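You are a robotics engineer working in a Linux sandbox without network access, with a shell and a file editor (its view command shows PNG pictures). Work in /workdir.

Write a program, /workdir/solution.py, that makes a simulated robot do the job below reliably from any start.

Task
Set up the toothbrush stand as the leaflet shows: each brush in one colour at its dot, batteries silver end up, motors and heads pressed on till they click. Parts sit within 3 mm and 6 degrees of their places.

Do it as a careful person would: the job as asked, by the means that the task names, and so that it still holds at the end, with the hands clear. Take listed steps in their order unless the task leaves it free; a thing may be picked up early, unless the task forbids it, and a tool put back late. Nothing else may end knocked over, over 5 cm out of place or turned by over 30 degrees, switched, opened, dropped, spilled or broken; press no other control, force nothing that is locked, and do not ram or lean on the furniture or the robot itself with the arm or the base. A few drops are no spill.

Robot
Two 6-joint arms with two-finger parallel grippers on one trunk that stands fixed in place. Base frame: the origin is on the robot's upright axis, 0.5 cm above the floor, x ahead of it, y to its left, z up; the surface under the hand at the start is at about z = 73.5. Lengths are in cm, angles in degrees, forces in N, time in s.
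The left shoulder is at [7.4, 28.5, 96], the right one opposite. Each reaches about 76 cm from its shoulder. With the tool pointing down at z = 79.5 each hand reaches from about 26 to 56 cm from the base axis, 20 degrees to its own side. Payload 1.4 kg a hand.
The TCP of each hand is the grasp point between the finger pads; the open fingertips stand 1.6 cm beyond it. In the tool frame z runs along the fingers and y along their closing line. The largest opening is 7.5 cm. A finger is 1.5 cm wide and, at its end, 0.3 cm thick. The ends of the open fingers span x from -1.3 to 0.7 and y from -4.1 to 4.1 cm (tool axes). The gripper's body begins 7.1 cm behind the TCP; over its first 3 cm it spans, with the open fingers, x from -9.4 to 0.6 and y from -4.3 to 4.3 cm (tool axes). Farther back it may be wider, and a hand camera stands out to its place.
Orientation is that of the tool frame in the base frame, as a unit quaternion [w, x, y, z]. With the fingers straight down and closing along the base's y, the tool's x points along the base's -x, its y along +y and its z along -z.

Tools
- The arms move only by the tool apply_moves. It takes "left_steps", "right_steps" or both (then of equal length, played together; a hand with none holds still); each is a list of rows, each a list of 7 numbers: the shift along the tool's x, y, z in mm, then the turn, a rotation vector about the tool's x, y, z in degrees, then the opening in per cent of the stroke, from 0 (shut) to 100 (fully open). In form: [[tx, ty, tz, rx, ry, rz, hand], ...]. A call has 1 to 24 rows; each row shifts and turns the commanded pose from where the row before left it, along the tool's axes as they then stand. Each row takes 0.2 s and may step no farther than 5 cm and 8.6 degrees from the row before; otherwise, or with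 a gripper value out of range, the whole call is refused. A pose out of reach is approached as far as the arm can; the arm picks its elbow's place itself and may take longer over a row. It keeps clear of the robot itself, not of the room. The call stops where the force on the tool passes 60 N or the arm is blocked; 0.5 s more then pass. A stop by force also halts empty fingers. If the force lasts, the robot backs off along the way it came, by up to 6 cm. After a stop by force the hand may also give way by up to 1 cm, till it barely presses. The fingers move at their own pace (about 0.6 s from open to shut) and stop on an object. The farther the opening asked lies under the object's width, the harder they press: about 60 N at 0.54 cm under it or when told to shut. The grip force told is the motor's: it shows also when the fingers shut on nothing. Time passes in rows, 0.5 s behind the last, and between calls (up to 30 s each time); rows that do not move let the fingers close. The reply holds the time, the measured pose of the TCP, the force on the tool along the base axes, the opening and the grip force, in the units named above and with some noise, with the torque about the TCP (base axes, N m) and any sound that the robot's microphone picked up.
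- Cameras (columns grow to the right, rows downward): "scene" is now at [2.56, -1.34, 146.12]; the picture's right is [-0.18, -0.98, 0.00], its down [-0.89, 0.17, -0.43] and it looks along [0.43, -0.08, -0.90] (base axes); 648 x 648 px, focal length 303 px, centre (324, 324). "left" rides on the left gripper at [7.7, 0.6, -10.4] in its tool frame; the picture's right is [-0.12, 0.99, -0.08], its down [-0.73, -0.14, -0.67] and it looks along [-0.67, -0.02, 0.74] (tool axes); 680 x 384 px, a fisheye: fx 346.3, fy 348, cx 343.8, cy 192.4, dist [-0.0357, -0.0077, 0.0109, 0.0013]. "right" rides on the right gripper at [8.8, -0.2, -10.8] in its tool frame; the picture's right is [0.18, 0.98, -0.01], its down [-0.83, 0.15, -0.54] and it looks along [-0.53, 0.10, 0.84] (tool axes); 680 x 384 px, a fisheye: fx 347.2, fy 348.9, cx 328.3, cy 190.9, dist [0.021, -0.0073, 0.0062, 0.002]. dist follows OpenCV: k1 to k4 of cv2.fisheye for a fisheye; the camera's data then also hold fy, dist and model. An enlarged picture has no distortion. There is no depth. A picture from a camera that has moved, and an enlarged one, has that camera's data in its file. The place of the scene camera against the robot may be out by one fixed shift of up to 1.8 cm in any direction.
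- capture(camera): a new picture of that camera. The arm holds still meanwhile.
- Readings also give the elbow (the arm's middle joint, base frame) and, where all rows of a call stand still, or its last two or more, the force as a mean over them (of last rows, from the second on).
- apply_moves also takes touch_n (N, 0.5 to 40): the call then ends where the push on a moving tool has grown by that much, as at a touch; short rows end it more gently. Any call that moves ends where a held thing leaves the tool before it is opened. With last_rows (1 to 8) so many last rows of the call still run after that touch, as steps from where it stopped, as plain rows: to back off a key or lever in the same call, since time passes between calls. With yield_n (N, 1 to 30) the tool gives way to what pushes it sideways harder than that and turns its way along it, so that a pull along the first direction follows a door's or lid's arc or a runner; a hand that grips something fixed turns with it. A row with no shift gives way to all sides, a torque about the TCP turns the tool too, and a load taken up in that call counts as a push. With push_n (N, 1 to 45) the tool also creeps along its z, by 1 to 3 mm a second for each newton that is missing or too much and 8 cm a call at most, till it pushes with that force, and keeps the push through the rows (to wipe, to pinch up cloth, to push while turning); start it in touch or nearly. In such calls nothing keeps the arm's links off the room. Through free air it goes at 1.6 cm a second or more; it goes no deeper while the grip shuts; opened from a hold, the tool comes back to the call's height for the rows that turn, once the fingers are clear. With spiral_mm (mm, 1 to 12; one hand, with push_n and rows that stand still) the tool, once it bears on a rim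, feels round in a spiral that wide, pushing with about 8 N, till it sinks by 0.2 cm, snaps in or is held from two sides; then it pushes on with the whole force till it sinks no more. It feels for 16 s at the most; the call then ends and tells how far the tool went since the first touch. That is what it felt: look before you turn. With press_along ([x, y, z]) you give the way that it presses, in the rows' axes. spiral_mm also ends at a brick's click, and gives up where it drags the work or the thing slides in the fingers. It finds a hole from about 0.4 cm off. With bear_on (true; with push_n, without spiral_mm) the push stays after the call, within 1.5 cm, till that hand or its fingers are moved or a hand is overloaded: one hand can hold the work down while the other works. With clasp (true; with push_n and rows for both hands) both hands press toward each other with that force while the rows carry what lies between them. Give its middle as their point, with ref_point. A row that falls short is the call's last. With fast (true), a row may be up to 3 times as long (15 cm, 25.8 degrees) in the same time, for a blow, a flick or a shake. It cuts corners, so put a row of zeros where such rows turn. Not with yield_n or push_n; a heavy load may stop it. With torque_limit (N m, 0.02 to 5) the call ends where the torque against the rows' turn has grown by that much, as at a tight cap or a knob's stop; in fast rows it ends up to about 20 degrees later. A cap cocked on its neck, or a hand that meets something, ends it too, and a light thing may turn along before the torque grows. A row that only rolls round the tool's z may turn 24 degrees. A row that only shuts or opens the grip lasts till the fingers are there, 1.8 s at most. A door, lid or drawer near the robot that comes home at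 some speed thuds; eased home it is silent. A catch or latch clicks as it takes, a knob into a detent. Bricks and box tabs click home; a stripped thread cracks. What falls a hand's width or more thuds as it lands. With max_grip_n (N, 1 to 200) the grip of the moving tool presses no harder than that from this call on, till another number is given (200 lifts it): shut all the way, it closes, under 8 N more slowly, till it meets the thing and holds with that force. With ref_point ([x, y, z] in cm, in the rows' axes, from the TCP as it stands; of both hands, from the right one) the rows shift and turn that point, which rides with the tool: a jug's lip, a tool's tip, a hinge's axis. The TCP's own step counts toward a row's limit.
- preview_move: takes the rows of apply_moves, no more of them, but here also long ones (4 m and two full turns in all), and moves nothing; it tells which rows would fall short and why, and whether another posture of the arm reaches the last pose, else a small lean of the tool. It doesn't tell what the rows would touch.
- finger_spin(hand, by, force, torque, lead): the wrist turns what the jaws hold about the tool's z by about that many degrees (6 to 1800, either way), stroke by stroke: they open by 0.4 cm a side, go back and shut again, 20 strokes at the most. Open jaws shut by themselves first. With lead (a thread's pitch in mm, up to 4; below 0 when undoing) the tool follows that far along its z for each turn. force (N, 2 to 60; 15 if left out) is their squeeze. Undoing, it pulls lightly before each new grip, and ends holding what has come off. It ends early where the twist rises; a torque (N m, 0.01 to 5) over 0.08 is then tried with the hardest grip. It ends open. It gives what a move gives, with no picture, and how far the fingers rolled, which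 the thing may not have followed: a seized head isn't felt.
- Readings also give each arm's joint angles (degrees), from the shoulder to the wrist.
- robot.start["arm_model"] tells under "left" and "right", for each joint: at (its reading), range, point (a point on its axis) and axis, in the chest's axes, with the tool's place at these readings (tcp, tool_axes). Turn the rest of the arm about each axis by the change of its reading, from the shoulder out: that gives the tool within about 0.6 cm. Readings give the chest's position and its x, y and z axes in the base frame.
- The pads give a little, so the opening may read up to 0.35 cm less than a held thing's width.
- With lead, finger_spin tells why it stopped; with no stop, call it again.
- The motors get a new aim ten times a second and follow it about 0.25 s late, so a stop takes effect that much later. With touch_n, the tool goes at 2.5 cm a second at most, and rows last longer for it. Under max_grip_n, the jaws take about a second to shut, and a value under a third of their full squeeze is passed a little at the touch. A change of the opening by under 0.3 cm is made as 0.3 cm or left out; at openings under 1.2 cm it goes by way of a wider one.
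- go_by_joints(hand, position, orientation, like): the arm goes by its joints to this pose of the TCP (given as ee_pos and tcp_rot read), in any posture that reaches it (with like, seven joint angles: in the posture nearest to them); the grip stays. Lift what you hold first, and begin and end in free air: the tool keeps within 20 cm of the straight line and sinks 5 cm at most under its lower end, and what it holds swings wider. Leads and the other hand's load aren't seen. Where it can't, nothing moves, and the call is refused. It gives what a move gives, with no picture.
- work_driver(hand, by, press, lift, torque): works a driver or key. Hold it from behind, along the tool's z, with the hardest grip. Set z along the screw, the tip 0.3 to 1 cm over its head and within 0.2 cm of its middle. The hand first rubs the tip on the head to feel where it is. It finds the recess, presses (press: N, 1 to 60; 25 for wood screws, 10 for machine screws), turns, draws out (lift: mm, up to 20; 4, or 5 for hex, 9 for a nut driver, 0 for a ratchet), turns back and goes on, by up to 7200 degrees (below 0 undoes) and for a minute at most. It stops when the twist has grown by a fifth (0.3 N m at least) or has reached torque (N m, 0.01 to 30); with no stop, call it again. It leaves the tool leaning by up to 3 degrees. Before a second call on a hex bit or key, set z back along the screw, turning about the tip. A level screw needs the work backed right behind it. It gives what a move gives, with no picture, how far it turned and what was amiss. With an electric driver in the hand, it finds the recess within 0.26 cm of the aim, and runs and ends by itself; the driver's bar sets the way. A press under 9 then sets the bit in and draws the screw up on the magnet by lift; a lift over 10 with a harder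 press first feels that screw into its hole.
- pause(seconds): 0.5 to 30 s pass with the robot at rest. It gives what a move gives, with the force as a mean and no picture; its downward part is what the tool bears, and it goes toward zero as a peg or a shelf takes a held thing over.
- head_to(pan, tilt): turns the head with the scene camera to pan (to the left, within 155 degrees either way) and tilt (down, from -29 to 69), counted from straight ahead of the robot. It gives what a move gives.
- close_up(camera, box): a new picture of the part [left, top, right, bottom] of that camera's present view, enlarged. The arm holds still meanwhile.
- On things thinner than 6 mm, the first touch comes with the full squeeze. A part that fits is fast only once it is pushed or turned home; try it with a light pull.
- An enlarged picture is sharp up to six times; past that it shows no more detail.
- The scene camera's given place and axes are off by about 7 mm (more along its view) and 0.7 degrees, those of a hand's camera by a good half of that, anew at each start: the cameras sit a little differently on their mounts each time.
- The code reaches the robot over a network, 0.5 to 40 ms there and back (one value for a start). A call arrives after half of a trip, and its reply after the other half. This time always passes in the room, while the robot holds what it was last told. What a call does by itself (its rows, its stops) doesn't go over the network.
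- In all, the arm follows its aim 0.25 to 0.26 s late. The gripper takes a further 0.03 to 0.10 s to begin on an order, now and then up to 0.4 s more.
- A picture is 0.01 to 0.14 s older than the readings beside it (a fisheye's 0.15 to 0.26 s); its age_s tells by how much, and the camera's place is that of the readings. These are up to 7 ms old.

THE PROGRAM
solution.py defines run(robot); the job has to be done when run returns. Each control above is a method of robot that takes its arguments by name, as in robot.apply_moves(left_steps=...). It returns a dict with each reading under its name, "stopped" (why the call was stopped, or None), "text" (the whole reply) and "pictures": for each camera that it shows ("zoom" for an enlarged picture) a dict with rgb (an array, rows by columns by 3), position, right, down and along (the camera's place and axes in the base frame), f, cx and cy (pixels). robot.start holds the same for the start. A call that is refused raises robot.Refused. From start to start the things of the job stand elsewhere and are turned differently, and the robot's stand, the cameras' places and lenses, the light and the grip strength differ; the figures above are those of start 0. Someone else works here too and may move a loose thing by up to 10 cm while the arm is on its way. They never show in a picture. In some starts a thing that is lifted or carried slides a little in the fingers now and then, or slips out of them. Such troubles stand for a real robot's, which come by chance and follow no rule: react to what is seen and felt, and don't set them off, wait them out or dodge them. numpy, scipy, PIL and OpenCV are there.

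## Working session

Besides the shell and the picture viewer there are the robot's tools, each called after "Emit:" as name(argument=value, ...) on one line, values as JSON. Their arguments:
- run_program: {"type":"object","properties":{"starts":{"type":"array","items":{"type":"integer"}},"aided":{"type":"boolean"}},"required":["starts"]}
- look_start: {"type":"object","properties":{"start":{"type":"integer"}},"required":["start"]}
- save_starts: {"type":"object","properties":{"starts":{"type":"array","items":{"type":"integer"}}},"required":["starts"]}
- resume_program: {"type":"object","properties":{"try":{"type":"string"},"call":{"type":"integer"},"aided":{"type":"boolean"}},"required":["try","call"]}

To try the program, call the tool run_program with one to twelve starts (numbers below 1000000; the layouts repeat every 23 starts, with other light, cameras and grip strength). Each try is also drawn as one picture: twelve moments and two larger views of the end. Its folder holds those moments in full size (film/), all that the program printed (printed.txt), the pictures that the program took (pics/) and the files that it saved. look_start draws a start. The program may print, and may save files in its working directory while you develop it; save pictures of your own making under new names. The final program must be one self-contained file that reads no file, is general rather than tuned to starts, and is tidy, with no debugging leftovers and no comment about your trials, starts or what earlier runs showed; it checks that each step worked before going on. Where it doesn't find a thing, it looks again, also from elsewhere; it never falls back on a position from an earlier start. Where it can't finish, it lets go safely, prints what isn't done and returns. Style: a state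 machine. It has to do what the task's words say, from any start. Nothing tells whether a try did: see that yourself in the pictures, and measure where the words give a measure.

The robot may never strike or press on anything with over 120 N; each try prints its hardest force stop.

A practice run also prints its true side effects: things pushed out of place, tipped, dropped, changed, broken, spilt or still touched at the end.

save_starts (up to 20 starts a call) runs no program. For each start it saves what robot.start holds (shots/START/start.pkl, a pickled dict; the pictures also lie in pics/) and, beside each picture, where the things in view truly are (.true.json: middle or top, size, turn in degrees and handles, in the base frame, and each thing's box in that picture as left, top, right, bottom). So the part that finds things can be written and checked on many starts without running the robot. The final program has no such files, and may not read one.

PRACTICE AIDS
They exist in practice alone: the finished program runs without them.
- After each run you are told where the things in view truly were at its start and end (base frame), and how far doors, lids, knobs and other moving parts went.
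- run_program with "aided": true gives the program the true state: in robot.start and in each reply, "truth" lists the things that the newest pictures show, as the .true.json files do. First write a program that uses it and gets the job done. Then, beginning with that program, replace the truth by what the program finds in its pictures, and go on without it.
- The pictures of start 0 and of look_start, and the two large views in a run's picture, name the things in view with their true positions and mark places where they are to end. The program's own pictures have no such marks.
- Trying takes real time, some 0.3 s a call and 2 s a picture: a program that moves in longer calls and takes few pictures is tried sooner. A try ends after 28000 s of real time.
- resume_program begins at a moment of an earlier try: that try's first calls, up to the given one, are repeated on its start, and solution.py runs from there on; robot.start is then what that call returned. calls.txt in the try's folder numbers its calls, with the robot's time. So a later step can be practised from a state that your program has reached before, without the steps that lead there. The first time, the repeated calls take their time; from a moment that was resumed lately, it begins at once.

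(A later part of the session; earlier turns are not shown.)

```bash
cd /workdir && cat src/e_space.py && cat dev/ed.py && cat dev/p37.py
```

```text
# -------------------------------------------------------------- free space

FAR = 3.5       # clearances over this aren't told apart
TALLEST = 12    # no loose part is taller
GUARD = 7       # the robot stops a hand whose grasp point comes this close to the other arm
LEVERS = (35, 35, 28, 20, 16, 9)    # about how far (cm) each joint moves the hand in a radian


def raised(T, height):
    """The tool's pose that much higher. Close to the robot's shelf it also swerves forward, to pass it;
    at first only along the fingers' faces."""
    x, y, z = np.moveaxis(T[..., :3, 3:], -2, 0)
    height, need = np.asarray(height)[..., None], np.maximum(24.5 - x, 0) * (np.abs(y) < 46) * (z < 90)
    along = unit(np.cross(T[..., :3, 1], UP))
    early, late = np.clip(0.7 * height, 0, np.minimum(need, 1.4)), np.clip(height - 2.0, 0, np.maximum(need - 1, 0))
    return shifted(T, height * UP + early * along * along[..., :1] ** 3 + late * heading(0))


class Walls:
    """How far off the walls are at least, for each way that the room may be turned against the robot."""

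    def __init__(self, turns):
        self.ways = np.array([heading(turn + side * 90 * DEG) for side in (1, 0, -1) for turn in turns])
        self.least, self.most = np.zeros(len(self.ways)), np.full(len(self.ways), np.inf)
        self.daring = 0     # how much of the margin is given up, to get at a part

    def reach(self, centres, radii):
        return (centres @ self.ways.T + np.reshape(radii, (-1, 1))).max(-2)

    def widen(self, centres, radii):
        """Notes that some balls lie clear of the walls."""
        self.least = np.maximum(self.least, self.reach(centres, radii))

    def narrow(self, centres, radii):
        """Notes that some balls have met something, which may be a wall."""
        reach = self.reach(centres, radii)
        self.most = np.where(reach > self.least - 5, np.minimum(self.most, reach - 2.5), self.most)

    def distances(self, centres, radii):
        return (np.minimum(self.least + 4 * self.daring, self.most) - self.reach(centres, radii)).min(-1)


class Space:
    """What an arm has to keep clear of: a floor, the walls, and boxes and cylinders."""

    def __init__(self, floor, walls, other=None):
        self.floor, self.solids, self.limbs, self.walls = floor, [], [], walls
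        self.box(shifted(SHELF[0], -0.7 * UP), np.add(SHELF[1], 1.4))
        self.cylinder(frame(p=[0, 0, 60]), 4, 80)
        for y in (-30, 30):
            self.cylinder(frame(p=[6, y, 85]), 6, 14)
        if other:
            self.arm(other, other.posture)

    def box(self, foot, size):
        self.add(foot, np.array(size) / 2, False)

    def cylinder(self, foot, radius, height):
        self.add(foot, np.array([radius, radius, height / 2]), True)

    def add(self, foot, half, rounded):
        middle = foot @ frame(p=half * UP)
        self.solids.append((middle, half, rounded, np.abs(middle[:3, :3]) @ half + FAR))

    def part(self, part):
        for low, high, r in part.scale * np.array(part.kind.tiers):
            self.cylinder(part.pose @ frame(p=low * UP), r, high - low)

    def arm(self, arm, q):
        T = arm.kin.forward(q)
        shoulder, elbow, pitch, wrist = arm.kin.chain(q)
        self.box(T @ frame(p=[-4.4, 0, -11]), (12, arm.opening + 9, 14))
        self.box(T @ frame(p=[2, 0, -16]), (20, 8, 8))
        for a, b in ((shoulder, elbow), (elbow, pitch), (pitch, wrist), (wrist, arm.yaw_motor(q))):
            self.cylinder(frame(turn_onto(UP, b - a), a - 4 * unit(b - a)), 5.5, norm(b - a) + 8)
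        self.limbs += self.solids[-4:-2]

    def distances(self, P, r, solids=None):
        """How far balls, with centres P and radii r, are from the solids, or from some of them."""
        x, y, z = np.ascontiguousarray(P.T)
        least = np.full(len(P), FAR)
        for middle, half, rounded, reach in self.solids if solids is None else solids:
            c = middle[:3, 3]
            i = np.flatnonzero(np.abs(y - c[1]) < reach[1] + r)
            i = i[(np.abs(x[i] - c[0]) < reach[0] + r[i]) & (np.abs(z[i] - c[2]) < reach[2] + r[i])]
            if len(i):
                d = np.abs((P[i] - c) @ middle[:3, :3])
                d = np.c_[np.hypot(d[:, 0], d[:, 1]), d[:, 2]] - half[1:] if rounded else d - half
                away = np.linalg.norm(np.maximum(d, 0), axis=1) + np.minimum(d.max(1), 0)
                least[i] = np.minimum(least[i], away - r[i])
        return least

    def clearances(self, arm, q, opening, load=None):
        """For each posture, the arm's least distance from the solids and walls, and from the floor.
        The farther from the fingertips, the less exactly its place is known."""
        (centres, radii), tool = arm.balls(q, opening, load), arm.kin.forward(q)
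        sizes = radii + np.minimum(0.035 * np.linalg.norm(centres - tool[:, None, :3, 3], axis=2), 0.6)
        solids = self.distances(centres.reshape(-1, 3), sizes.ravel()).reshape(sizes.shape).min(1)
        shoulder, elbow = arm.kin.chain(q)[:2]
        camera, upper = (tool @ arm.mount)[:, :3, 3] - shoulder, unit(elbow - shoulder)
        own = np.linalg.norm(camera - np.maximum((camera * upper).sum(1), 0)[:, None] * upper, axis=1) - 7
        walls = self.walls.distances(centres[:, radii > 1], radii[radii > 1])
        guard = self.distances(tool[:, :3, 3], np.full(len(q), GUARD), self.limbs)
        return np.min([solids, own, walls, guard], 0), (centres[..., 2] - radii).min(1) - self.floor

    def hides(self, point, eyes):
        """Whether something stands between a point and each of some eyes."""
        line = (point + np.linspace(0.2, 0.85, 6)[:, None, None] * (eyes - point)).reshape(-1, 3)
        return self.distances(line, np.full(len(line), 0.3)).reshape(6, -1).min(0) < 0

    def clearance(self, arm, q, opening, load=None):
        return np.minimum(*self.clearances(arm, q, opening, load))

    def paces(self, arm, path):
        """How fast to take each stretch of a path. A quick arm strays from its way, so it has to have room."""
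        q = np.linspace(np.vstack([arm.posture, path[:-1]]), path, 24)
        room = self.clearance(arm, q.reshape(-1, 6), *arm.bulk).reshape(24, -1).min(0)
        return np.interp(room, (2, 3.3, FAR), (0.35, 0.65, 0.85))

    def route(self, arm, goal):
        """Postures that take the arm and its load to the goal: straight up, across, and straight down."""
        start, kin, bulk, chance = arm.posture, arm.kin, arm.bulk, np.random.default_rng(1)

        def clear(q, headroom=0.0):
            solids, floor = self.clearances(arm, q, *bulk)
            return np.minimum(solids, floor - headroom)

        def nearest(T):
            return np.clip(kin.bent(kin.inverse(T)[0], 18 * DEG), kin.low + 2 * DEG, kin.high - 2 * DEG)

        def column(q):
            qs = np.vstack([q, nearest(raised(kin.forward(q), np.arange(1, 17) * 1.5))])
            room = clear(np.vstack([qs, (qs[1:] + qs[:-1]) / 2]))
            good = np.minimum(room[1:len(qs)], room[len(qs):]) >= min(room[0] - 0.45, 0.5)
            return qs[:1 + int(np.cumprod(good).sum())]

        if clear(goal[None])[0] < -1.5:
            return None
        ends = [column(start), column(goal)]
        # An empty hand crosses above all loose things if it can, since one of them may have been moved.
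        far = norm((kin.forward(goal) - arm.pose)[:2, 3]) > 4
        headroom = TALLEST - 1 if far and not arm.held else 0
        tops = np.array([end[-1] for end in ends])
        at_tops = np.maximum(clear(tops) - 0.05, [-FAR, 0.05])

        def spare(q):
            """The room beyond what is needed; close to the ends, no more is needed than there is."""
            near = (at_tops + 0.1 * np.linalg.norm((q[:, None] - tops) * LEVERS, axis=2)).min(1)
            return clear(q, height) - np.clip(near, least, need)

        for need, least, height, extra in ((3.2, 2, headroom, 20), (2, 2, headroom, 20), (2, 2, 0, 60), (2, 0.7, 0, 60),
                                           (1, 0.4, 0, 100), (0.4, -FAR, 0, 150)):
            mix = chance.uniform(-0.3, 1.3, (extra, 1)).clip(0, 1)
            spread = chance.uniform([-14, -14, 0], [14, 14, 24], (extra, 3)) * chance.uniform(0.2, 1, (extra, 1))
            vias = nearest(shifted(kin.forward(start + mix * (goal - start)), spread))
            vias[::5, 1:5] = np.radians([-5, 90, 65, 0])
            path = cheapest_path(*ends, vias, spare)
            if path is not None:
                if least < 2 or at_tops.min() < 1: log('tight route', need, least, at_tops, [len(end) for end in ends])  #DBG
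                return path
        return None


def cheapest_path(first, last, vias, room):
    """Postures from the foot of one free chain of postures to the foot of another, by any vias, keeping room >= 0."""
    nodes = np.vstack([first, last, vias])
    spots, index = nodes * LEVERS, np.arange(len(nodes))
    runs = spots - spots[:, None]
    cost = np.linalg.norm(runs, axis=2) + 1e-6
    chain = np.r_[np.zeros(len(first)), np.ones(len(last)), 2 + np.arange(len(vias))]
    known = (np.abs(index[:, None] - index) == 1) & (chain[:, None] == chain)
    free = room(nodes) >= 0
    graph = np.where(known, 0.7 * cost, (cost + 2) * (free[:, None] & free))
    for _ in range(150):
        before = dijkstra(graph, indices=0, return_predecessors=True)[1]
        if before[len(first)] < 0:
            break
        path = [len(first)]
        while path[0]:
            path.insert(0, before[path[0]])
        for a, b in zip(path, path[1:]):
            share = np.linspace(0, 1, 3 + int(cost[a, b]))[:, None]
            rooms = np.zeros(1) if known[a, b] else room(nodes[a] + share * (nodes[b] - nodes[a]))
            if rooms.min() < -0.05:
                worst = (spots[a] + share[rooms.argmin()] * runs[a, b] - spots)[:, None]
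                along = np.clip((worst * runs).sum(2) / cost ** 2, 0, 1)[..., None]
                graph[(np.linalg.norm(worst - along * runs, axis=2) < 0.5 - 1.5 * rooms.min()) & ~known] = 0
                break
            known[a, b] = True
        else:
            return nodes[path[1:]]
    return None
def sub(f,*pairs):
    import glob
    p=glob.glob('/workdir/src/%s*.py'%f)[0]; s=open(p).read()
    for a,b in zip(pairs[::2],pairs[1::2]):
        assert s.count(a)==1,(s.count(a),a)
        s=s.replace(a,b)
    open(p,'w').write(s)
def block(f,start,end,new):
    import glob
    p=glob.glob('/workdir/src/%s*.py'%f)[0]; s=open(p).read()
    assert s.count(start)==1,(s.count(start),start)
    a=s.index(start); b=s.index(end,a+len(start)) if end else len(s)
    open(p,'w').write(s[:a]+new+s[b:])
import sys; sys.path.insert(0,'/workdir/dev')
from ed import *
# the robot's own arm-to-arm check
sub('e_', "LEVERS = (35,", "GUARD = 7       # the robot stops a hand whose grasp point comes this close to the other arm\nLEVERS = (35,",
"self.floor, self.solids, self.walls = floor, [], walls", "self.floor, self.solids, self.limbs, self.walls = floor, [], [], walls",
'''5.5, norm(b - a) + 8)

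    def distances(self, P, r):
        """How far balls, with centres P and radii r, are from the solids."""
''','''5.5, norm(b - a) + 8)
        self.limbs += self.solids[-4:-2]

    def distances(self, P, r, solids=None):
        """How far balls, with centres P and radii r, are from the solids, or from some of them."""
''',
"for middle, half, rounded, reach in self.solids:", "for middle, half, rounded, reach in self.solids if solids is None else solids:",
"        return np.min([solids, own, walls], 0),", "        guard = self.distances(tool[:, :3, 3], np.full(len(q), GUARD), self.limbs)\n        return np.min([solids, own, walls, guard], 0),")
sub('d_', "        self.held = self.hold = self.other = None\n", "        self.held = self.hold = self.other = self.trail = None\n",
'''        rows, aim, hand = [], self.aim, 100 * self.gap / FULL_OPENING
''','''        rows, aim, hand = [], self.aim, 100 * self.gap / FULL_OPENING
        self.trail = np.array([self.kin.inverse(aim)[0], *aims])
''',
'''    def give(self, q, point):
''','''    def retrace(self):
        """Goes back a little along the way of a move that was cut short."""
        here = np.linalg.norm(self.trail - self.joints, axis=1).argmin()
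        self.play(self.trail[here::-1][1:8] if here else self.trail[:1])

    def give(self, q, point):
''')
sub('k_', '''        for arm in self.arms:
            if self.world and "blocked" in''', '''        crowded = [arm for arm in self.arms if "other arm" in arm.reply["text"]]
        for arm in self.arms:
            if self.world and "blocked" in''',
'''                arm.anchor()
        if self.world is None:
''','''                arm.anchor()
            if arm in crowded:
                arm.retrace()
        if self.world is None:
''',
'''            part.failures.append(arm.pose)
            arm.play([], 5)
''','''            part.failures.append(arm.pose)
            if arm in crowded:
                self.travel(arm.other, [arm.other.rest])
            arm.play([], 5)
''')
# a stretched arm
sub('h_', "+ stretch[i] ** 3\n", "+ stretch[i] ** 3 + (0.6 * stretch[i]) ** 8\n",
"    pecks: int = 0 ", "    revised: bool = False   # whether it was planned with the part already in the hand\n    pecks: int = 0 ",
"        return Transfer(cost, part, arm, first.tool[i], first.pinch[i], first.width[i], goal, socket, self.skew)",
"        return Transfer(cost, part, arm, first.tool[i], first.pinch[i], first.width[i], goal, socket, self.skew,\n                        part.state == \"held\")")
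sub('k_', '''        if norm(slip[3:]) > 8 * DEG or norm(slip[:3]) > 0.15 and fold < 16 * DEG and leg.socket is not None:
''','''        stretched = leg.socket is not None and fold < 23 * DEG
        if norm(slip[3:]) > 8 * DEG or stretched and (norm(slip[:3]) > 0.25 or not leg.revised):
''')
# a part that is home but wasn't made out
sub('i_', '''lambda p: leeway(0.4, [5, 5, 15]), 0.6, 6) - 0.12, part.pose))
''','''lambda p: leeway(0.4, [5, 5, 15]), 0.6, 6) - 0.12, part.pose))
        for view in views:      # one of them may have taken its bearings wrongly
            found.append((best_fit([view], part, others, [home], lambda p: play, 0.3) - 0.25, part.pose))
''')
sub('k_', '''        handled = any(p.state == "missing" and p.legs for p in missing)
''','''        for part in missing:
            world.settle(part)
        handled = any(p.state != "loose" and p.legs for p in missing)
''')
sub('h_', '''    def doubt_clicks(self):
''','''    def settle(self, part):
        """Takes a part that has been found standing right at its place to be in it."""
        for socket in self.sockets_for(part) if part.state == "loose" and part.upright else ():
            if norm((part.middle - self.summit(socket))[:2]) < 2:
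                part.state, part.socket, part.pose = "placed", socket, self.home(part, socket)

    def doubt_clicks(self):
''')
```

```bash
cd /workdir && cat src/k_job.py | sed -n 1,360p
```

```text
# ----------------------------------------------------------------- the job

SWEEP = ((38, 9, 97, -58, 15), (40, 8, 101, -30, 22), (40, 8, 96, 60, 20), (28, 18, 101, 0, 5), (30, 30, 98, -10, 3),
         (40, 28, 98, 40, 22), (40, 28, 96, 75, 20), (40, 28, 96, 105, 20), REST)

# Where a part that met the rim is tried next: so far the way that sight is least sure, and so far across.
FEELING = ((0, 0), (0, 0), (0.1, 0), (-0.1, 0), (0.25, 0), (-0.25, 0), (0.05, 0.1), (-0.05, -0.1))
TWIST = 7               # degrees
OVERSHOOT = 0.28        # the share of a small step that the play in the joints adds to it
MOST_TROUBLES = 30
MOST_LEGS = 20          # with one part
MOST_DARING = 4
MOST_INSPECTIONS = 6
BARELY_SEEN, FAIRLY_SEEN, WELL_SEEN = 0.4, 0.57, 0.72     # shares of a part's edges
HARDEST_PRESS = 54
LIGHT_GRIP = 6          # till a head is lifted; a firm one would wedge it against the holder
HAND_ROOM = 12          # no wall is closer than this to a part as it is laid out


def outlooks(arm, point, reaches, leans, asides=(0,), tilt=28):
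    """True postures from which the hand's camera has the point in the open part of its view."""
    course, lean, reach, aside = (g.ravel() for g in np.meshgrid(np.arange(-180, 180, 15), leans, reaches, asides))
    R = leaning(course * DEG, lean * DEG)
    ray = (about(1, -tilt * DEG) @ about(0, aside * DEG))[..., 2]
    T = frame(R, point - (R @ (arm.mount[:3, 3] + reach[:, None] * ray)[..., None])[..., 0])
    q, room = arm.kin.inverse(T)
    return q[(room > 6 * DEG) & (np.abs(q[:, 0]) < 100 * DEG)]


class State(Enum):
    SURVEY = auto()
    CALIBRATE = auto()
    FIND = auto()
    CHOOSE = auto()
    SEARCH = auto()
    APPROACH = auto()
    GRASP = auto()
    CARRY = auto()
    SET_DOWN = auto()
    ALIGN = auto()
    INSERT = auto()
    TURN = auto()
    PRESS = auto()
    RELEASE = auto()
    CHECK = auto()
    RECOVER = auto()
    INSPECT = auto()
    FINISH = auto()
    DONE = auto()


class Job:
    """The state machine: each state is a method that returns the next state."""

    def __init__(self, robot):
        self.robot, self.state = robot, State.SURVEY
        self.arms = [Arm(robot, side) for side in ("left", "right")]
        self.arms[0].other, self.arms[1].other = self.arms[::-1]
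        self.views, self.world, self.leg = [], None, None
        self.troubles = self.inspections = 0
        self.misfits = 0        # how often the part that is held couldn't be made out in the fingers
        self.busy = False       # whether a leg is under way
        self.inspected = False  # whether nothing has been touched since the last inspection
        self.lookers = []       # the working hand, and the other one while it watches

    def run(self):
        while self.state is not State.DONE:
            trace(self)  #DBG
            try:
                self.state = getattr(self, self.state.name.lower())()
            except (Trouble, ValueError, self.robot.Refused) as trouble:    # a fit that breaks down is a ValueError
                print(f"{self.state.name.lower()}: {trouble}")
                log('TROUBLE', trouble)  #DBG
                self.troubles += 1
                self.state = State.RECOVER if self.troubles < MOST_TROUBLES + 4 else State.FINISH

    # What the states share.

    def travel(self, arm, goals, space=None):
        """Takes an arm to the first of some postures that it finds a free way to. Tells whether there was one."""
        space = space or self.world.space(arm.other)
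        for goal in goals[:6]:
            if np.abs(goal - arm.posture).max() < 1.5 * DEG:
                return True
            path = space.route(arm, goal)
            if path is not None:
                arm.follow(path, space.paces(arm, path), 3)
                arm.anchor()
                return True
        return False

    def park(self, arm, space=None):
        if not self.travel(arm, [arm.rest], space):
            self.travel(arm.other, [arm.other.rest], space)
            self.travel(arm, [arm.rest], space)

    def hover(self, arm, T, height):
        """Takes an arm to about that height over a pose, with the elbow bent if it can."""
        goals = [self.above(arm, T, h) for h in (height, height + 3, height - 0.7, height - 1.5)]
        goals.sort(key=lambda q: -min(q[2] - arm.kin.bend, 18 * DEG))
        if not self.travel(arm, goals):
            self.park(arm.other)
            if not self.travel(arm, goals):
                self.leg.part.failures.append(T)
                raise Trouble("there is no free way for the arm")

    @contextlib.contextmanager
    def in_view(self, arm, point):
        """Draws a hand back or tips it for a while, if its camera can't see a point otherwise."""
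        T, posture, drawn = arm.pose, arm.posture, False
        if not arm.sees(T, point):
            back, tip = np.array(sorted(itertools.product(range(7), range(6)), key=sum)).T
            poses = shifted(T, np.outer(2 * back, unit(T[:3, 0] * [1, 1, 0]))) @ frame(about(1, 6 * DEG * tip))
            q, room = arm.kin.inverse(poses)
            free = (room > 4 * DEG) & (self.world.space(arm.other).clearance(arm, q, *arm.bulk) > 1.5)
            drawn = self.travel(arm, q[free & arm.sees(poses, point - 1.5 * UP)])
        yield
        if drawn:
            self.travel(arm, [posture])

    def spot(self, arm, part):
        """Lets a hand that hovers over a loose part see just where it is."""
        with self.in_view(arm, part.point(0.4 * part.kind.length * UP)):
            if not track_loose(arm.look(part.middle, part.kind.length + 6), part, self.bodies(part)):
                raise part.lost()

    def above(self, arm, T, height):
        """The posture as nearly that far above a pose as the arm can rise."""
        q, room = arm.kin.inverse(raised(T, np.linspace(height, 0, 12)))
        return q[np.argmax(room > min(2.5 * DEG, room.max() - 1e-6))]

    def lower_load(self, arm):
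        """Takes a held part straight down, as far as there is room."""
        if arm.held:
            q = arm.kin.inverse(raised(arm.pose, -np.arange(0, 40, 0.3)))[0]
            room = self.world.space(arm.other).clearance(arm, q, *arm.bulk)
            arm.follow(q[:1 + np.argmax(room < 0)], 0.3)

    def let_go(self, arm):
        if arm.held:
            arm.held.state, arm.held = "loose", None
            arm.grip(arm.opening + 1.5)

    def bodies(self, but=None):
        return [self.world.stand, *self.world.standing(but), *self.world.leaflet]

    def sight(self, arm, point, size, reach, but=None):
        """Lets a hand look at a point and take its bearings from the stand, and from the parts on it but one.
        Returns the view if that showed it."""
        world, view, socket = self.world, arm.look(point, size), but.socket if but else self.leg.socket
        if socket is None:
            view.error = view.error if arm is self.leg.arm else 0.3
            return view
        mounted = [p for p in world.standing(but) if p.state != "loose"]
        others = [p for p in world.parts if p.state != "missing"]
        given = view.pose
        share = track_stand(view, world.stand, mounted, [p for p in others if p not in mounted], reach)
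        pushed = arm.model(view.joints, view.slack) @ inv(view.tool) @ world.stand.pose
        moved = norm(difference(pushed, world.stand.pose) * [1, 1, 0, 0, 0, 15]) > 2.5
        if moved and share > 0.68:
            world.move_stand(pushed)
            arm.local = arm.other.local = np.eye(4)
            raise Trouble("the stand has been moved")
        if moved or not share:
            view.pose, view.error = given, 0.3
        bases = [p for p in world.column(socket) if p is not but and p.kind is not BATTERY]
        if bases and reach < 1:
            track_base(view, bases[-1], [world.stand, *others])
        show([view], [world.stand, *mounted], others)  #DBG
        arm.relocate(view.tool)
        return view if view.error < 0.3 or reach < 1 else None

    def post_watch(self, arm, probes, screens, postures=()):
        """Sends a hand to where it sees some points from another side than the other hand, which goes through postures."""
        space, point = self.world.space(arm.other), probes.mean(0)
        for posture in postures:
            space.arm(arm.other, posture)
        T = arm.other.kin.forward(postures[0]) if postures else arm.other.pose
        q = outlooks(arm, point, (24, 32, 42, 54, 68), range(-10, 71, 16), (-25, 0, 25))
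        q = q[space.clearance(arm, q, arm.gap) > 2.5]
        lines = (arm.kin.forward(q) @ arm.mount)[:, :3, 3] - point
        away, screens = np.linalg.norm(lines, axis=1), [arm.other.body(T), *screens]
        seen = np.mean([cast(screens, probe, unit(point + lines - probe))[0] > away for probe in probes], axis=0)
        across = np.abs(np.cross(unit(lines), unit((point - (T @ arm.other.mount)[:3, 3]) * [1, 1, 0]))[:, 2])
        merit = seen ** 2 * (across + 0.2) / (1 + away / 80) - 0.03 * np.abs(q - arm.posture).sum(1)
        merit += 0.3 * bool(self.leg.pecks) * np.minimum(np.abs(q - arm.posture).sum(1), 1)
        if self.travel(arm, q[np.argsort(-merit)], space) and self.sight(arm, point - 3 * UP, 30, 1.5):
            self.lookers.append(arm)
        if len(q): i = merit.argmax(); log('watch', len(self.lookers), seen[i], across[i], away[i])  #DBG

    def overlook(self, part):
        """Has one of the hands that look see a part on the stand from above, which shows best how it is turned."""
        top = self.world.summit(part.socket)
        for arm in self.lookers:
            q = np.vstack([arm.posture, outlooks(arm, top, (17, 22, 28), range(-30, 31, 10), (-15, 0, 15))])
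            steep = unit((arm.kin.forward(q) @ arm.mount)[:, :3, 3] - top)[:, 2] > math.sin(60 * DEG)
            if steep[0]:
                return
            q = q[steep & (self.world.space(arm.other).clearance(arm, q, arm.gap) > 2.5)]
            if self.travel(arm, q[np.argsort(np.abs(q - arm.posture).sum(1))]):
                self.sight(arm, top - 6 * UP, 30, 1.5, part)
                return

    def widest_gap(self, arm, T, width):
        """The opening that leaves the fingers the most room, on their way down to a pose, from all things."""
        space = self.world.space(arm.other, but=self.leg.part)
        q = np.array([self.above(arm, T, h) for h in (0, 1.5, 3, HOVER)])
        gaps = np.minimum(width + np.arange(0.8, 3.3, 0.4), FULL_OPENING)
        rooms = []
        for gap in gaps:
            solids, floor = space.clearances(arm, q, gap)
            rooms.append(min((gap - width) / 2, solids.min() + 0.05 * gap, 3 * floor.min() + 0.4) + 0.01 * gap)
        return gaps[np.argmax(rooms)]

    def home_pose(self):
        return frame(self.leg.goal[:3, :3], self.world.home(self.leg.part, self.leg.socket)[:3, 3])

    def mouth(self):
        return self.home_pose()[:3, 3] + self.leg.part.scale * self.leg.part.kind.entry * UP

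    def can_press(self, T):
        return self.leg.part.kind.tight and wrist_lever(self.leg.arm, T, self.leg.goal[:3, 3]) < LONGEST_LEVER

    def watch_held(self):
        """Sees how the part sits in the fingers, together with its place if that is on the stand."""
        leg = self.leg
        arm, part, length = leg.arm, leg.part, leg.part.kind.length
        views = [self.sight(looker, part.point(0.25 * length * UP), max(length + 4, 11), 0.3) for looker in self.lookers]
        if arm.empty or not track_held(views, leg.pinch, self.bodies(part)):
            self.misfits += 1
            raise Trouble(f"the {part} isn't in the fingers as it should be")
        spread = np.linalg.inv(sum(trust(view, part.pose[:3, 3]) for view in views))
        leg.unsure = np.r_[np.linalg.eigh(spread[:2, :2])[1][:, 1], 0]

    def try_anew(self, state):
        """Counts a try at getting the part in. A round part gets a twist, to the side where there is more room."""
        leg, arm = self.leg, self.leg.arm
        leg.pecks += 1
        if leg.pecks == len(FEELING):
            raise Trouble(f"the {leg.part} doesn't go in")
        if not leg.part.kind.period:
            goals = leg.goal @ frame(about(2, np.radians([TWIST, -TWIST])))
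            q, room = arm.kin.inverse(goals @ inv(arm.hold))
            room = np.minimum(room / (8 * DEG), self.world.space().clearance(arm, q, arm.opening + 1))
            leg.goal = goals[room.argmax()] if room.max() > 0.2 else leg.goal
            log('twist', room)  #DBG
        return state

    def judge(self, part, spin, least):
        """Sets and returns the state of a part at its place by what the hands see.
        It may be turned by spin, and it is gone unless at least some share of its edges show."""
        world, kind, home, before = self.world, part.kind, self.world.home(part, part.socket), part.pose
        if kind is TUBE and part.state != "missing":
            self.overlook(part)
        views = [self.sight(arm, apply(home, 0.4 * kind.length * UP), kind.length + 9, 0.6, part) for arm in self.lookers]
        share = track_placed(views, part, home, self.bodies(part))
        off = world.off_home(part)
        askew = norm(off[3:5]) > 7 * DEG or off[2] > kind.tight + 0.6
        if share < least:
            part.pose = before
            part.lost()
        elif share < FAIRLY_SEEN or askew and part.clicked and share < WELL_SEEN:
            part.state, part.pose = ("home", home) if part.clicked else (part.state, before)
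        elif askew:
            part.state, part.socket, part.clicked = "loose", None, False
        elif abs(off[5]) > spin or kind.tight and not part.clicked and (part.presses < 2 or off[2] > 0.15):
            part.state = "placed"
        else:
            part.state, part.pose = "home", home
        return part.state

    def plan(self, part):
        """The next leg for a part, or None."""
        if part.state == "missing" or part.legs >= MOST_LEGS or self.troubles >= MOST_TROUBLES:
            return None
        planner = Planner(self.world, part, self.arms, self.leg)
        return planner.amend() if part.state == "placed" else planner.homeward()

    def clear_way(self, part):
        """A leg that takes away a neighbour which keeps the hands from a part, or None."""
        loose = [p for p in self.world.standing(part) if p.state == "loose"] if part.state == "loose" else []
        for neighbour in sorted(loose, key=lambda p: norm(p.middle - part.middle))[:3]:
            neighbour.state = "missing"
            helps = self.plan(part)
            neighbour.state = "loose"
            leg = helps and Planner(self.world, neighbour, self.arms, self.leg).aside(part.middle)
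            if leg:
                return leg
        return None

    def count_parts(self, views):
        world = self.world
        wanted = [p for p in world.parts if p.state == "missing"]
        census(views, wanted, world.standing(), world.stand, world.leaflet, [arm.kin.base for arm in self.arms])
        world.holder += [p.middle for p in wanted if p.kind is HEAD and p.state == "loose" and p.upright]
        if not self.leg:    # the parts are still as they were laid out
            marks = np.array([*(p.middle for p in world.standing()), *world.stand.point(corners(30, 9.5, 0))])
            world.marks = marks[:, :2]
            world.walls.widen(marks, HAND_ROOM)

    def swept_walls(self, turns):
        """The walls as far as the survey has shown them to be away."""
        walls = Walls(turns)
        for arm, spot in itertools.product(self.arms, SWEEP):
            centres, radii = arm.balls(arm.side_posture(*spot)[None], FULL_OPENING)
            walls.widen(centres[0], radii + FAR)
        return walls

    # The states.

    def survey(self):
        """Each hand in turn photographs its half of the table from a safe height."""
        self.views = []
        for arm in self.arms:
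            arm.follow([arm.rest])
            arm.anchor()
        for arm in self.arms:
            for spot in SWEEP:
                arm.follow([arm.side_posture(*spot)], still=3)
                self.views.append(arm.look())
            fix_mount(arm, self.views[-len(SWEEP):])
        return State.CALIBRATE

    def calibrate(self):
        """Finds the stand, and learns from views of it how far each arm is from where it reads."""
        stand = max((find_stand(v) for v in self.views), key=lambda found: found[0])[1]
        if stand is None:
            raise Trouble("the stand isn't to be seen")
        calibration = Calibration(self.arms, stand)
        for reach in (45, 20):
            calibration.sightings.clear()
            for view in self.views:
                view.remodel()
                calibration.add(view, reach)
            calibration.solve()
        walls = self.swept_walls(np.arange(-45, 46, 15) * DEG)
        for arm in self.arms:
            space = Space(TABLE + 15, walls, arm.other)
            q = outlooks(arm, stand.point(3 * UP), (26, 32, 38, 46, 56), range(-20, 56, 12), (-25, 0, 25))
            q = q[space.clearance(arm, q, FULL_OPENING) > 2.5]
            for _ in range(3):
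                used = [s[1] for s in calibration.sightings if s[0] is arm] + [arm.joints]
                novelty = np.linalg.norm((q[:, None] - used) * [2, 1.5, 1, 1, 1, 0.6], axis=2).min(1)
                with contextlib.suppress(Trouble):
                    if self.travel(arm, q[np.argsort(-novelty)], space):
                        calibration.add(arm.look(stand.point(3 * UP), 36), 30)
            self.park(arm, space)
        calibration.solve()
        self.world = World(stand, walls)
        return State.FIND

    def find(self):
        """Finds the leaflet and the parts in the pictures of the survey."""
        world = self.world
        for view in self.views:
            view.remodel()
        world.leaflet = find_leaflet(self.views, world.stand)
        for sheet in world.leaflet:     # it stands about square to the room
```

```bash
cd /workdir && cat src/k_job.py | sed -n 360,705p
```

```text
        for sheet in world.leaflet:     # it stands about square to the room
            world.walls = self.swept_walls(bearing(sheet.pose[:3, 0]) + np.radians([-14, 0, 14]))
            world.walls.widen(sheet.point(corners(0, 1, LEAFLET_SLANT)), FAR)
        self.count_parts(self.views)
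        checkpoint(self, True)  #DBG
        self.views = []
        return State.CHOOSE

    def choose(self):
        """Plans the next leg, in the leaflet's order."""
        self.busy, parts = False, self.world.parts
        held = next((p for p in parts if p.state == "held"), None)
        for arm in self.arms:
            if "pop" in arm.heard and not held:
                arm.heard.remove("pop")
                self.world.doubt_clicks()
                return State.INSPECT
        todo = next(filter(None, ([p for p in parts if p.kind in step and p.state != "home"] for step in STEPS)), [])
        todo.sort(key=lambda p: (len(p.failures) // 2, not (self.leg and p is self.leg.part)))
        if self.world.stand_lost:
            return State.SEARCH
        if held:
            hopeful = self.leg.pecks < len(FEELING) and self.misfits < 2
            leg = hopeful and self.plan(held) or Planner(self.world, held, self.arms, self.leg).aside()
        elif not todo:
            return State.FINISH if self.inspected or self.inspections >= MOST_INSPECTIONS else State.INSPECT
        elif any(p.state == "missing" and not p.sought for p in parts):
            return State.SEARCH
        else:
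            leg = next(filter(None, itertools.chain(map(self.plan, todo), map(self.clear_way, todo))), None)
        if not leg and any(p.state == "missing" and p.sought < 3 for p in todo):
            return State.SEARCH
        if not leg:
            self.world.walls.daring += 1
            return State.CHOOSE if self.world.walls.daring <= MOST_DARING else State.FINISH
        self.leg, self.busy = leg, True
        leg.part.legs += 1
        log('leg', leg.part, leg.arm.side, 'cost', leg.cost, 'g', math.atan2(-leg.grasp[2, 0], -leg.grasp[2, 2]) / DEG, leg.pinch[2], 'skew', leg.skew, leg.socket, leg.goal[:3, 3])  #DBG
        return State.CARRY if held else State.APPROACH

    def search(self):
        """Looks for the missing things: where they were last seen, and then all over the table."""
        world, views, chance = self.world, [], np.random.default_rng(self.troubles)
        missing = [p for p in world.parts if p.state == "missing"]
        last = [world.stand.pose[:2, 3]] * 2 * world.stand_lost + [p.middle[:2] for p in missing if p.pose is not None]
        grid = [np.array(spot) + chance.uniform(-5, 5, 2) for spot in itertools.product((20, 42, 64), range(-50, 51, 25))]
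        grid.sort(key=lambda spot: min(norm(spot - p) for p in last or [world.stand.pose[:2, 3]]))
        for part in missing:
            part.sought += 1
        spots = 2 * last + grid
        while spots and len(views) < 30:
            point = np.r_[spots.pop(0), world.table]
            arm = self.arms[int(point[1] < 0)]
            arm = arm.other if arm.held else arm
            self.park(arm.other)
            space = world.space(arm.other)
            q = outlooks(arm, point, (30, 36, 44, 54), range(-20, 45, 12), (-20, 0, 20), 32)
            solids, floor = space.clearances(arm, q, FULL_OPENING)
            lines = (arm.kin.forward(q) @ arm.mount)[:, :3, 3] - point
            novelty = np.linalg.norm(lines[:, None] + point - [point, *(v.eye for v in views)], axis=2).min(1)
            merit = (np.minimum(novelty, 18) + 15 * unit(lines)[:, 2] - 0.3 * np.linalg.norm(lines, axis=1)
                     + chance.uniform(0, 2 * max([p.sought for p in missing] + [1]), len(q)))
            order = [i for i in np.argsort(-merit) if solids[i] > 2.5 and floor[i] > TALLEST + 1]
            if self.travel(arm, q[order], space):
                arm.grip(FULL_OPENING)
                arm.local = np.eye(4)
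                views.append(arm.look(point))
                if world.stand_lost:
                    world.refind_stand(views[-1])
                if len(views) > 1:
                    self.count_parts(views)
                    hints = [p.middle for p in missing if p.state == "missing" and p.pose is not None]
                    spots[:0] = [hint[:2] for hint in hints if not looked_over(views, hint)][:1]
            if not world.stand_lost and all(p.state != "missing" for p in missing):
                break
        world.stand_lost = False
        for part in missing:
            world.settle(part)
        handled = any(p.state != "loose" and p.legs for p in missing)
        return State.INSPECT if handled and not self.leg.arm.held else State.CHOOSE

    def approach(self):
        """Takes the hand over the part, and sees that it is still there."""
        leg = self.leg
        arm, part, before = leg.arm, leg.part, leg.part.pose
        self.park(arm.other)
        self.lookers = [arm]
        if part.state == "loose":
            arm.local = np.eye(4)
        arm.gap = self.widest_gap(arm, leg.start, leg.span)
        self.hover(arm, leg.start, HOVER + 2)
        if part.state == "placed":
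            with self.in_view(arm, part.pose[:3, 3]):
                self.sight(arm, part.pose[:3, 3], 24, 1.0)
                if part.clicked and self.judge(part, 3.5 * DEG, 0) != "placed":
                    return State.CHOOSE
        else:
            self.spot(arm, part)
        moved = difference(part.pose, before)
        return State.CHOOSE if norm(moved[:3]) > 1.2 or norm(moved[3:]) > 12 * DEG else State.GRASP

    def grasp(self):
        """Lowers the open fingers around the part, centres them by sight and shuts them."""
        leg = self.leg
        arm, part = leg.arm, leg.part
        grip, self.inspected, self.misfits = apply(leg.grasp, leg.pinch), False, 0
        arm.gap = self.widest_gap(arm, leg.start, leg.span)
        clear = apply(part.pose, part.skin())[:, 2].max() + 0.6 - apply(leg.start, FINGERTIPS)[2]
        if arm.gap < leg.span + 2.6 and clear > HOVER:      # the tips have a tall part to pass, with little to spare
            over = self.above(arm, leg.start, clear)
            arm.follow([over], 0.35, 3)
            arm.poise(leg.pinch, np.r_[apply(arm.kin.forward(over), leg.pinch)[:2], apply(arm.pose, leg.pinch)[2]], 0.15)
        arm.follow([self.above(arm, leg.start, h) for h in (HOVER, 3.5, 2, 0.7)], 0.35, 3)
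        for attempt in range(4):
            arm.poise(leg.pinch, apply(part.pose, grip), 0.12)
            arm.dip(leg.pinch, apply(part.pose, grip), 0.25)
            if part.state == "placed":
                self.sight(arm, part.middle, part.kind.length + 4, 0.4)
            elif not track_loose(arm.look(part.middle, part.kind.length + 4), part, self.bodies(part), 0.9):
                raise part.lost()
            miss = apply(inv(arm.pose) @ part.pose, grip) - leg.pinch
            log('grasp miss', miss, 'gap', arm.gap)  #DBG
            if np.abs(miss).max() < 0.28 + 0.05 * attempt:
                break
        else:
            raise Trouble(f"the fingers don't get around the {part}")
        arm.poise(leg.pinch, apply(part.pose, grip), 0.1)
        arm.dip(leg.pinch, apply(part.pose, grip), 0.4)
        arm.grip(leg.span + 0.6)
        arm.grip(0, LIGHT_GRIP if part.kind is HEAD else part.kind.squeeze)
        log('closed', arm.opening, leg.width, arm.reply[arm.side + '_grip_force'])  #DBG
        if arm.empty and part.state == "placed" and part.failures:
            raise part.lost()
        if arm.empty or not leg.width - 0.7 < arm.opening < leg.width + 0.35:
            raise Trouble(f"the fingers didn't get the {part}")
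        planned, seen = inv(leg.grasp), inv(arm.pose) @ part.pose
        R = turn_onto(planned[:3, 2], seen[:3, 2] * [1, 0, 1]) @ planned[:3, :3]
        arm.held, arm.hold = part, frame(R, apply(seen, grip) * [1, 0, 1] - R @ grip)
        arm.heard -= CLICKS
        if part.state == "loose":
            part.state = "held"
            arm.follow([self.above(arm, arm.pose, h) for h in (1.5, 3)], 0.5, 0)
        if part.kind is HEAD:
            arm.grip(0, part.kind.squeeze)
            log('squeezed', arm.opening, arm.reply[arm.side + '_grip_force'])  #DBG
        return State.CARRY if part.state == "held" else State.TURN

    def carry(self):
        """Takes the part over its place, and sees how it sits in the fingers."""
        leg = self.leg
        arm, part, before = leg.arm, leg.part, leg.arm.hold
        self.lookers = [arm]
        if not leg.pecks:
            self.park(arm.other)
        self.hover(arm, leg.goal @ inv(arm.hold), 3.0 if leg.socket is None else part.kind.entry - part.kind.drop + 3.0)
        if leg.socket is None:
            arm.local = arm.other.local = np.eye(4)
            if self.misfits >= 2:
                return State.SET_DOWN
        elif not self.sight(arm, leg.goal[:3, 3], 30, 1.2):
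            with self.in_view(arm, self.mouth() - 3.5 * UP):
                if not self.sight(arm, leg.goal[:3, 3], 30, 1.2):
                    self.world.stand_lost = True
                    raise Trouble("the stand isn't where it was")
        postures = [self.above(arm, leg.goal @ inv(arm.hold), height) for height in (0, HOVER + 3)]
        if leg.socket is not None and self.can_press(leg.goal @ inv(arm.hold)):
            postures += [postures[0] + force * arm.give(postures[0], leg.goal[:3, 3]) for force in (30, 60)]
        point = leg.goal[:3, 3] + 3 * UP if leg.socket is None else self.mouth()
        self.post_watch(arm.other, point + corners(1.2, 1.2, 1.6) + 0.1 * UP,
                        [b for b in self.bodies() if b not in self.world.column(leg.socket)], postures)
        self.watch_held()
        slip = difference(arm.hold, before)
        fold = arm.joints_for(frame(leg.goal[:3, :3], point) @ inv(arm.hold))[2] - arm.kin.bend
        stretched = leg.socket is not None and fold < 23 * DEG
        if norm(slip[3:]) > 8 * DEG or stretched and (norm(slip[:3]) > 0.25 or not leg.revised):
            return State.CHOOSE
        return State.SET_DOWN if leg.socket is None else State.ALIGN

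    def set_down(self):
        arm = self.leg.arm
        arm.line(shifted(self.leg.goal, 1.5 * UP) @ inv(arm.hold), 0.5, 0)
        arm.line(shifted(self.leg.goal, -0.8 * UP) @ inv(arm.hold), 0.15)
        log('set down', difference(arm.held.pose, self.leg.goal) / np.repeat([1, DEG], 3))  #DBG
        return State.RELEASE

    def align(self):
        """Poises the part's foot just over the mouth of its place, by sight."""
        leg = self.leg
        arm, mouth = leg.arm, self.mouth()
        q = arm.kin.inverse(frame(leg.goal[:3, :3], mouth) @ inv(arm.hold))[0]
        q[1] += 0.8 / arm.kin.jacobian(q, mouth)[2, 1]
        arm.line(arm.kin.forward(q), 0.25, 3)
        away = leg.unsure * np.sign(leg.unsure @ [1, 0.1, 0])
        feel = np.dot(FEELING[leg.pecks], [away, np.cross(UP, away)])
        miss = np.zeros(2)
        for attempt in range(5):
            if leg.part.pose[2, 3] < mouth[2] + 0.3:
                arm.dip(arm.hold[:3, 3], mouth + 0.7 * UP, 0.3)
            arm.poise(arm.hold[:3, 3], mouth + feel + np.r_[OVERSHOOT * miss, 0], 0.04)
            self.watch_held()
            miss = arm.landing(arm.hold[:3, 3], mouth + feel)[1]
            log('poised', miss, leg.part.pose[2, 3] - mouth[2], 'tilt', leg.part.axis[:2] / DEG)  #DBG
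            if norm(miss) < 0.055 + 0.015 * attempt:
                break
        return State.INSERT if norm(miss) < 0.3 else self.try_anew(State.CARRY)

    def insert(self):
        """Lowers the part into its place, or lifts it again if it meets the rim."""
        leg = self.leg
        arm, part, kind = leg.arm, leg.part, leg.part.kind
        for _ in range(3):
            free = arm.dip(arm.hold[:3, 3], self.mouth() - min(0.7, kind.entry - kind.tight + 0.15) * UP, 0.25)
            self.watch_held()
            off = part.pose[:3, 3] - self.mouth()
            log('seen at', off, free)  #DBG
            if off[2] < -0.22 or not free:
                break
        if off[2] > -0.22 or norm(off[:2]) > 0.5:
            arm.dip(arm.hold[:3, 3], self.mouth() + 0.7 * UP, 0.3)
            return self.try_anew(State.CARRY if leg.pecks % 3 == 1 or norm(off[:2]) > 0.5 else State.ALIGN)
        end = shifted(self.home_pose(), (part.scale * kind.drop or kind.tight - 0.45) * UP)
        if part.pose[2, 3] > end[2, 3] + (0.2 if free else 0.7):
            arm.line(end @ inv(arm.hold), 0.15)
        log('sunk', part.pose[:3, 3] - self.home_pose()[:3, 3], 'tilt', part.axis[:2] / DEG, arm.force)  #DBG
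        if part.pose[2, 3] > self.home_pose()[2, 3] + kind.drop + kind.tight + 0.7:
            arm.line(frame(leg.goal[:3, :3], self.mouth() + UP) @ inv(arm.hold), 0.15)
            return self.try_anew(State.CARRY)
        return State.PRESS if self.can_press(arm.pose) else State.RELEASE

    def turn(self):
        """Turns a part that is at its place until it faces as the leaflet shows."""
        arm, part = self.leg.arm, self.leg.part
        for _ in range(3 if part.kind.period else 0):
            self.watch_held()
            spin = self.world.off_home(part)[5]
            log('spin', spin / DEG)  #DBG
            if abs(spin) < 2 * DEG:
                break
            arm.line(nudged(part.pose, np.r_[0, 0, 0, -spin * UP]) @ inv(arm.hold), 0.3, 3)
        return State.PRESS if part.kind.tight and not part.clicked else State.RELEASE

    def press(self):
        """Presses the part straight down, harder and harder, till it clicks."""
        arm, part = self.leg.arm, self.leg.part
        part.state, part.socket, per_newton = "placed", self.leg.socket, arm.give(arm.posture, part.pose[:3, 3])
        rest, start = arm.joints + arm.lead(per_newton) * [0, 1, 1, 0, 0, 0], part.pose
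        for force in range(4, HARDEST_PRESS + 12, 4):
            arm.play([rest + f * per_newton for f in (force - 2, force)], 1)
            gone = part.pose[:3, 3] - start[:3, 3]
            log('press', force, difference(part.pose, start) / np.repeat([1, DEG], 3), arm.force, arm.opening)  #DBG
            if arm.heard_click or arm.force[2] > HARDEST_PRESS - 2 or norm(gone) > part.kind.tight + 1.5 + 0.03 * force:
                break
        part.presses += 1
        return State.RELEASE

    def release(self):
        """Eases the arm, opens the fingers and lifts them clear."""
        leg = self.leg
        arm, part, strain = leg.arm, leg.part, leg.arm.strain
        part.clicked, arm.held = part.clicked or arm.heard_click, None
        part.state, part.socket = "loose" if leg.socket is None else "placed", leg.socket
        for share in (0.25, 0) if np.abs(strain).max() > 4 * DEG else (0,):
            arm.play([arm.joints + s * arm.strain for s in np.linspace(1, share, 5)[1:]], 1)
        if leg.socket is None:
            arm.grip(leg.width + 0.4)   # a part that wobbles comes to rest between the fingers
        arm.grip(self.widest_gap(arm, arm.pose, leg.width))
        arm.follow([self.above(arm, arm.pose, h) for h in np.linspace(1, HOVER + 1, 5)], 0.4, 3)
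        return State.CHECK

    def check(self):
        """Sees where the part has come to rest."""
        leg = self.leg
        arm, part = leg.arm, leg.part
        if leg.socket is None:
            part.pose = shifted(leg.goal, (part.pose - leg.goal)[:3, 3] * [1, 1, 0])
            self.spot(arm, part)
            return State.CHOOSE
        state = self.judge(part, 3.5 * DEG, 0 if part.clicked else FAIRLY_SEEN)
        if state != "home" and (state != "placed" or part.presses or not part.kind.tight):
            raise Trouble(f"the {part} isn't home yet")
        self.world.walls.daring = 0
        return State.CHOOSE

    def recover(self):
        """Frees the hands after a trouble, and notes what was being tried."""
        crowded = [arm for arm in self.arms if "other arm" in arm.reply["text"]]
        for arm in self.arms:
            if self.world and "blocked" in (arm.reply.get("stopped") or ""):
                centres, radii = arm.balls(arm.posture[None], arm.opening)
                self.world.walls.narrow(centres[0], radii)
            if arm.adrift:
                arm.anchor()
            if arm in crowded:
                arm.retrace()
        if self.world is None:
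            return State.SURVEY if self.troubles < 5 else State.FINISH
        if self.busy:
            leg = self.leg
            arm, part = leg.arm, leg.part
            part.failures.append(arm.pose)
            if arm in crowded:
                self.travel(arm.other, [arm.other.rest])
            arm.play([], 5)
            dropped = arm.held and arm.empty
            over_place = leg.socket is not None and norm((part.pose - leg.goal)[:2, 3]) < 2
            if arm.held and (part.state == "placed" or dropped and over_place):
                return State.RELEASE
            if dropped:
                part.lost()
            if part.state != "held" and (arm.held or not arm.gap):
                arm.held = None
                arm.grip(arm.opening + 1.5)
            arm.follow([self.above(arm, arm.pose, h) for h in (1.5, 3, HOVER)], 0.4)
            arm.anchor()
        return State.CHOOSE

    def inspect(self):
        """Looks once more at what is on top of each socket: work on one part may have upset its neighbour,
        and a part that was lost may be there after all."""
        world, sockets = self.world, range(len(RINGS))
        self.inspections, self.lookers = self.inspections + 1, []
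        self.park(self.leg.arm)
        for arm in (self.leg.arm.other, self.leg.arm):
            self.post_watch(arm, np.array([world.summit(socket) + 0.3 * UP for socket in sockets]), self.bodies())
        for socket in sockets if self.lookers else ():
            lost = [p for p in world.parts if p.state == "missing" and p.legs and socket in world.sockets_for(p)]
            for part in reversed(world.column(socket) + lost[:1]):
                part.socket, least = socket, {"home": BARELY_SEEN, "placed": FAIRLY_SEEN, "missing": WELL_SEEN}[part.state]
                if self.judge(part, 4 * DEG, least) != "missing":
                    break
        self.inspected = True
        return State.CHOOSE

    def finish(self):
        """Lets go of anything that is still held, takes the hands away and reports."""
        for step, arm in itertools.product((self.lower_load, self.let_go, self.park), self.arms if self.world else ()):
            with contextlib.suppress(Trouble, ValueError, self.robot.Refused):
                step(arm)
        left = [str(p) for p in self.world.parts if p.state != "home"] if self.world else ["everything"]
        print("Not done: " + ", ".join(left) if left else "The stand is set up.")
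        return State.DONE


def run(robot):
    return debug_run(robot)  #DBG
    Job(robot).run()
```

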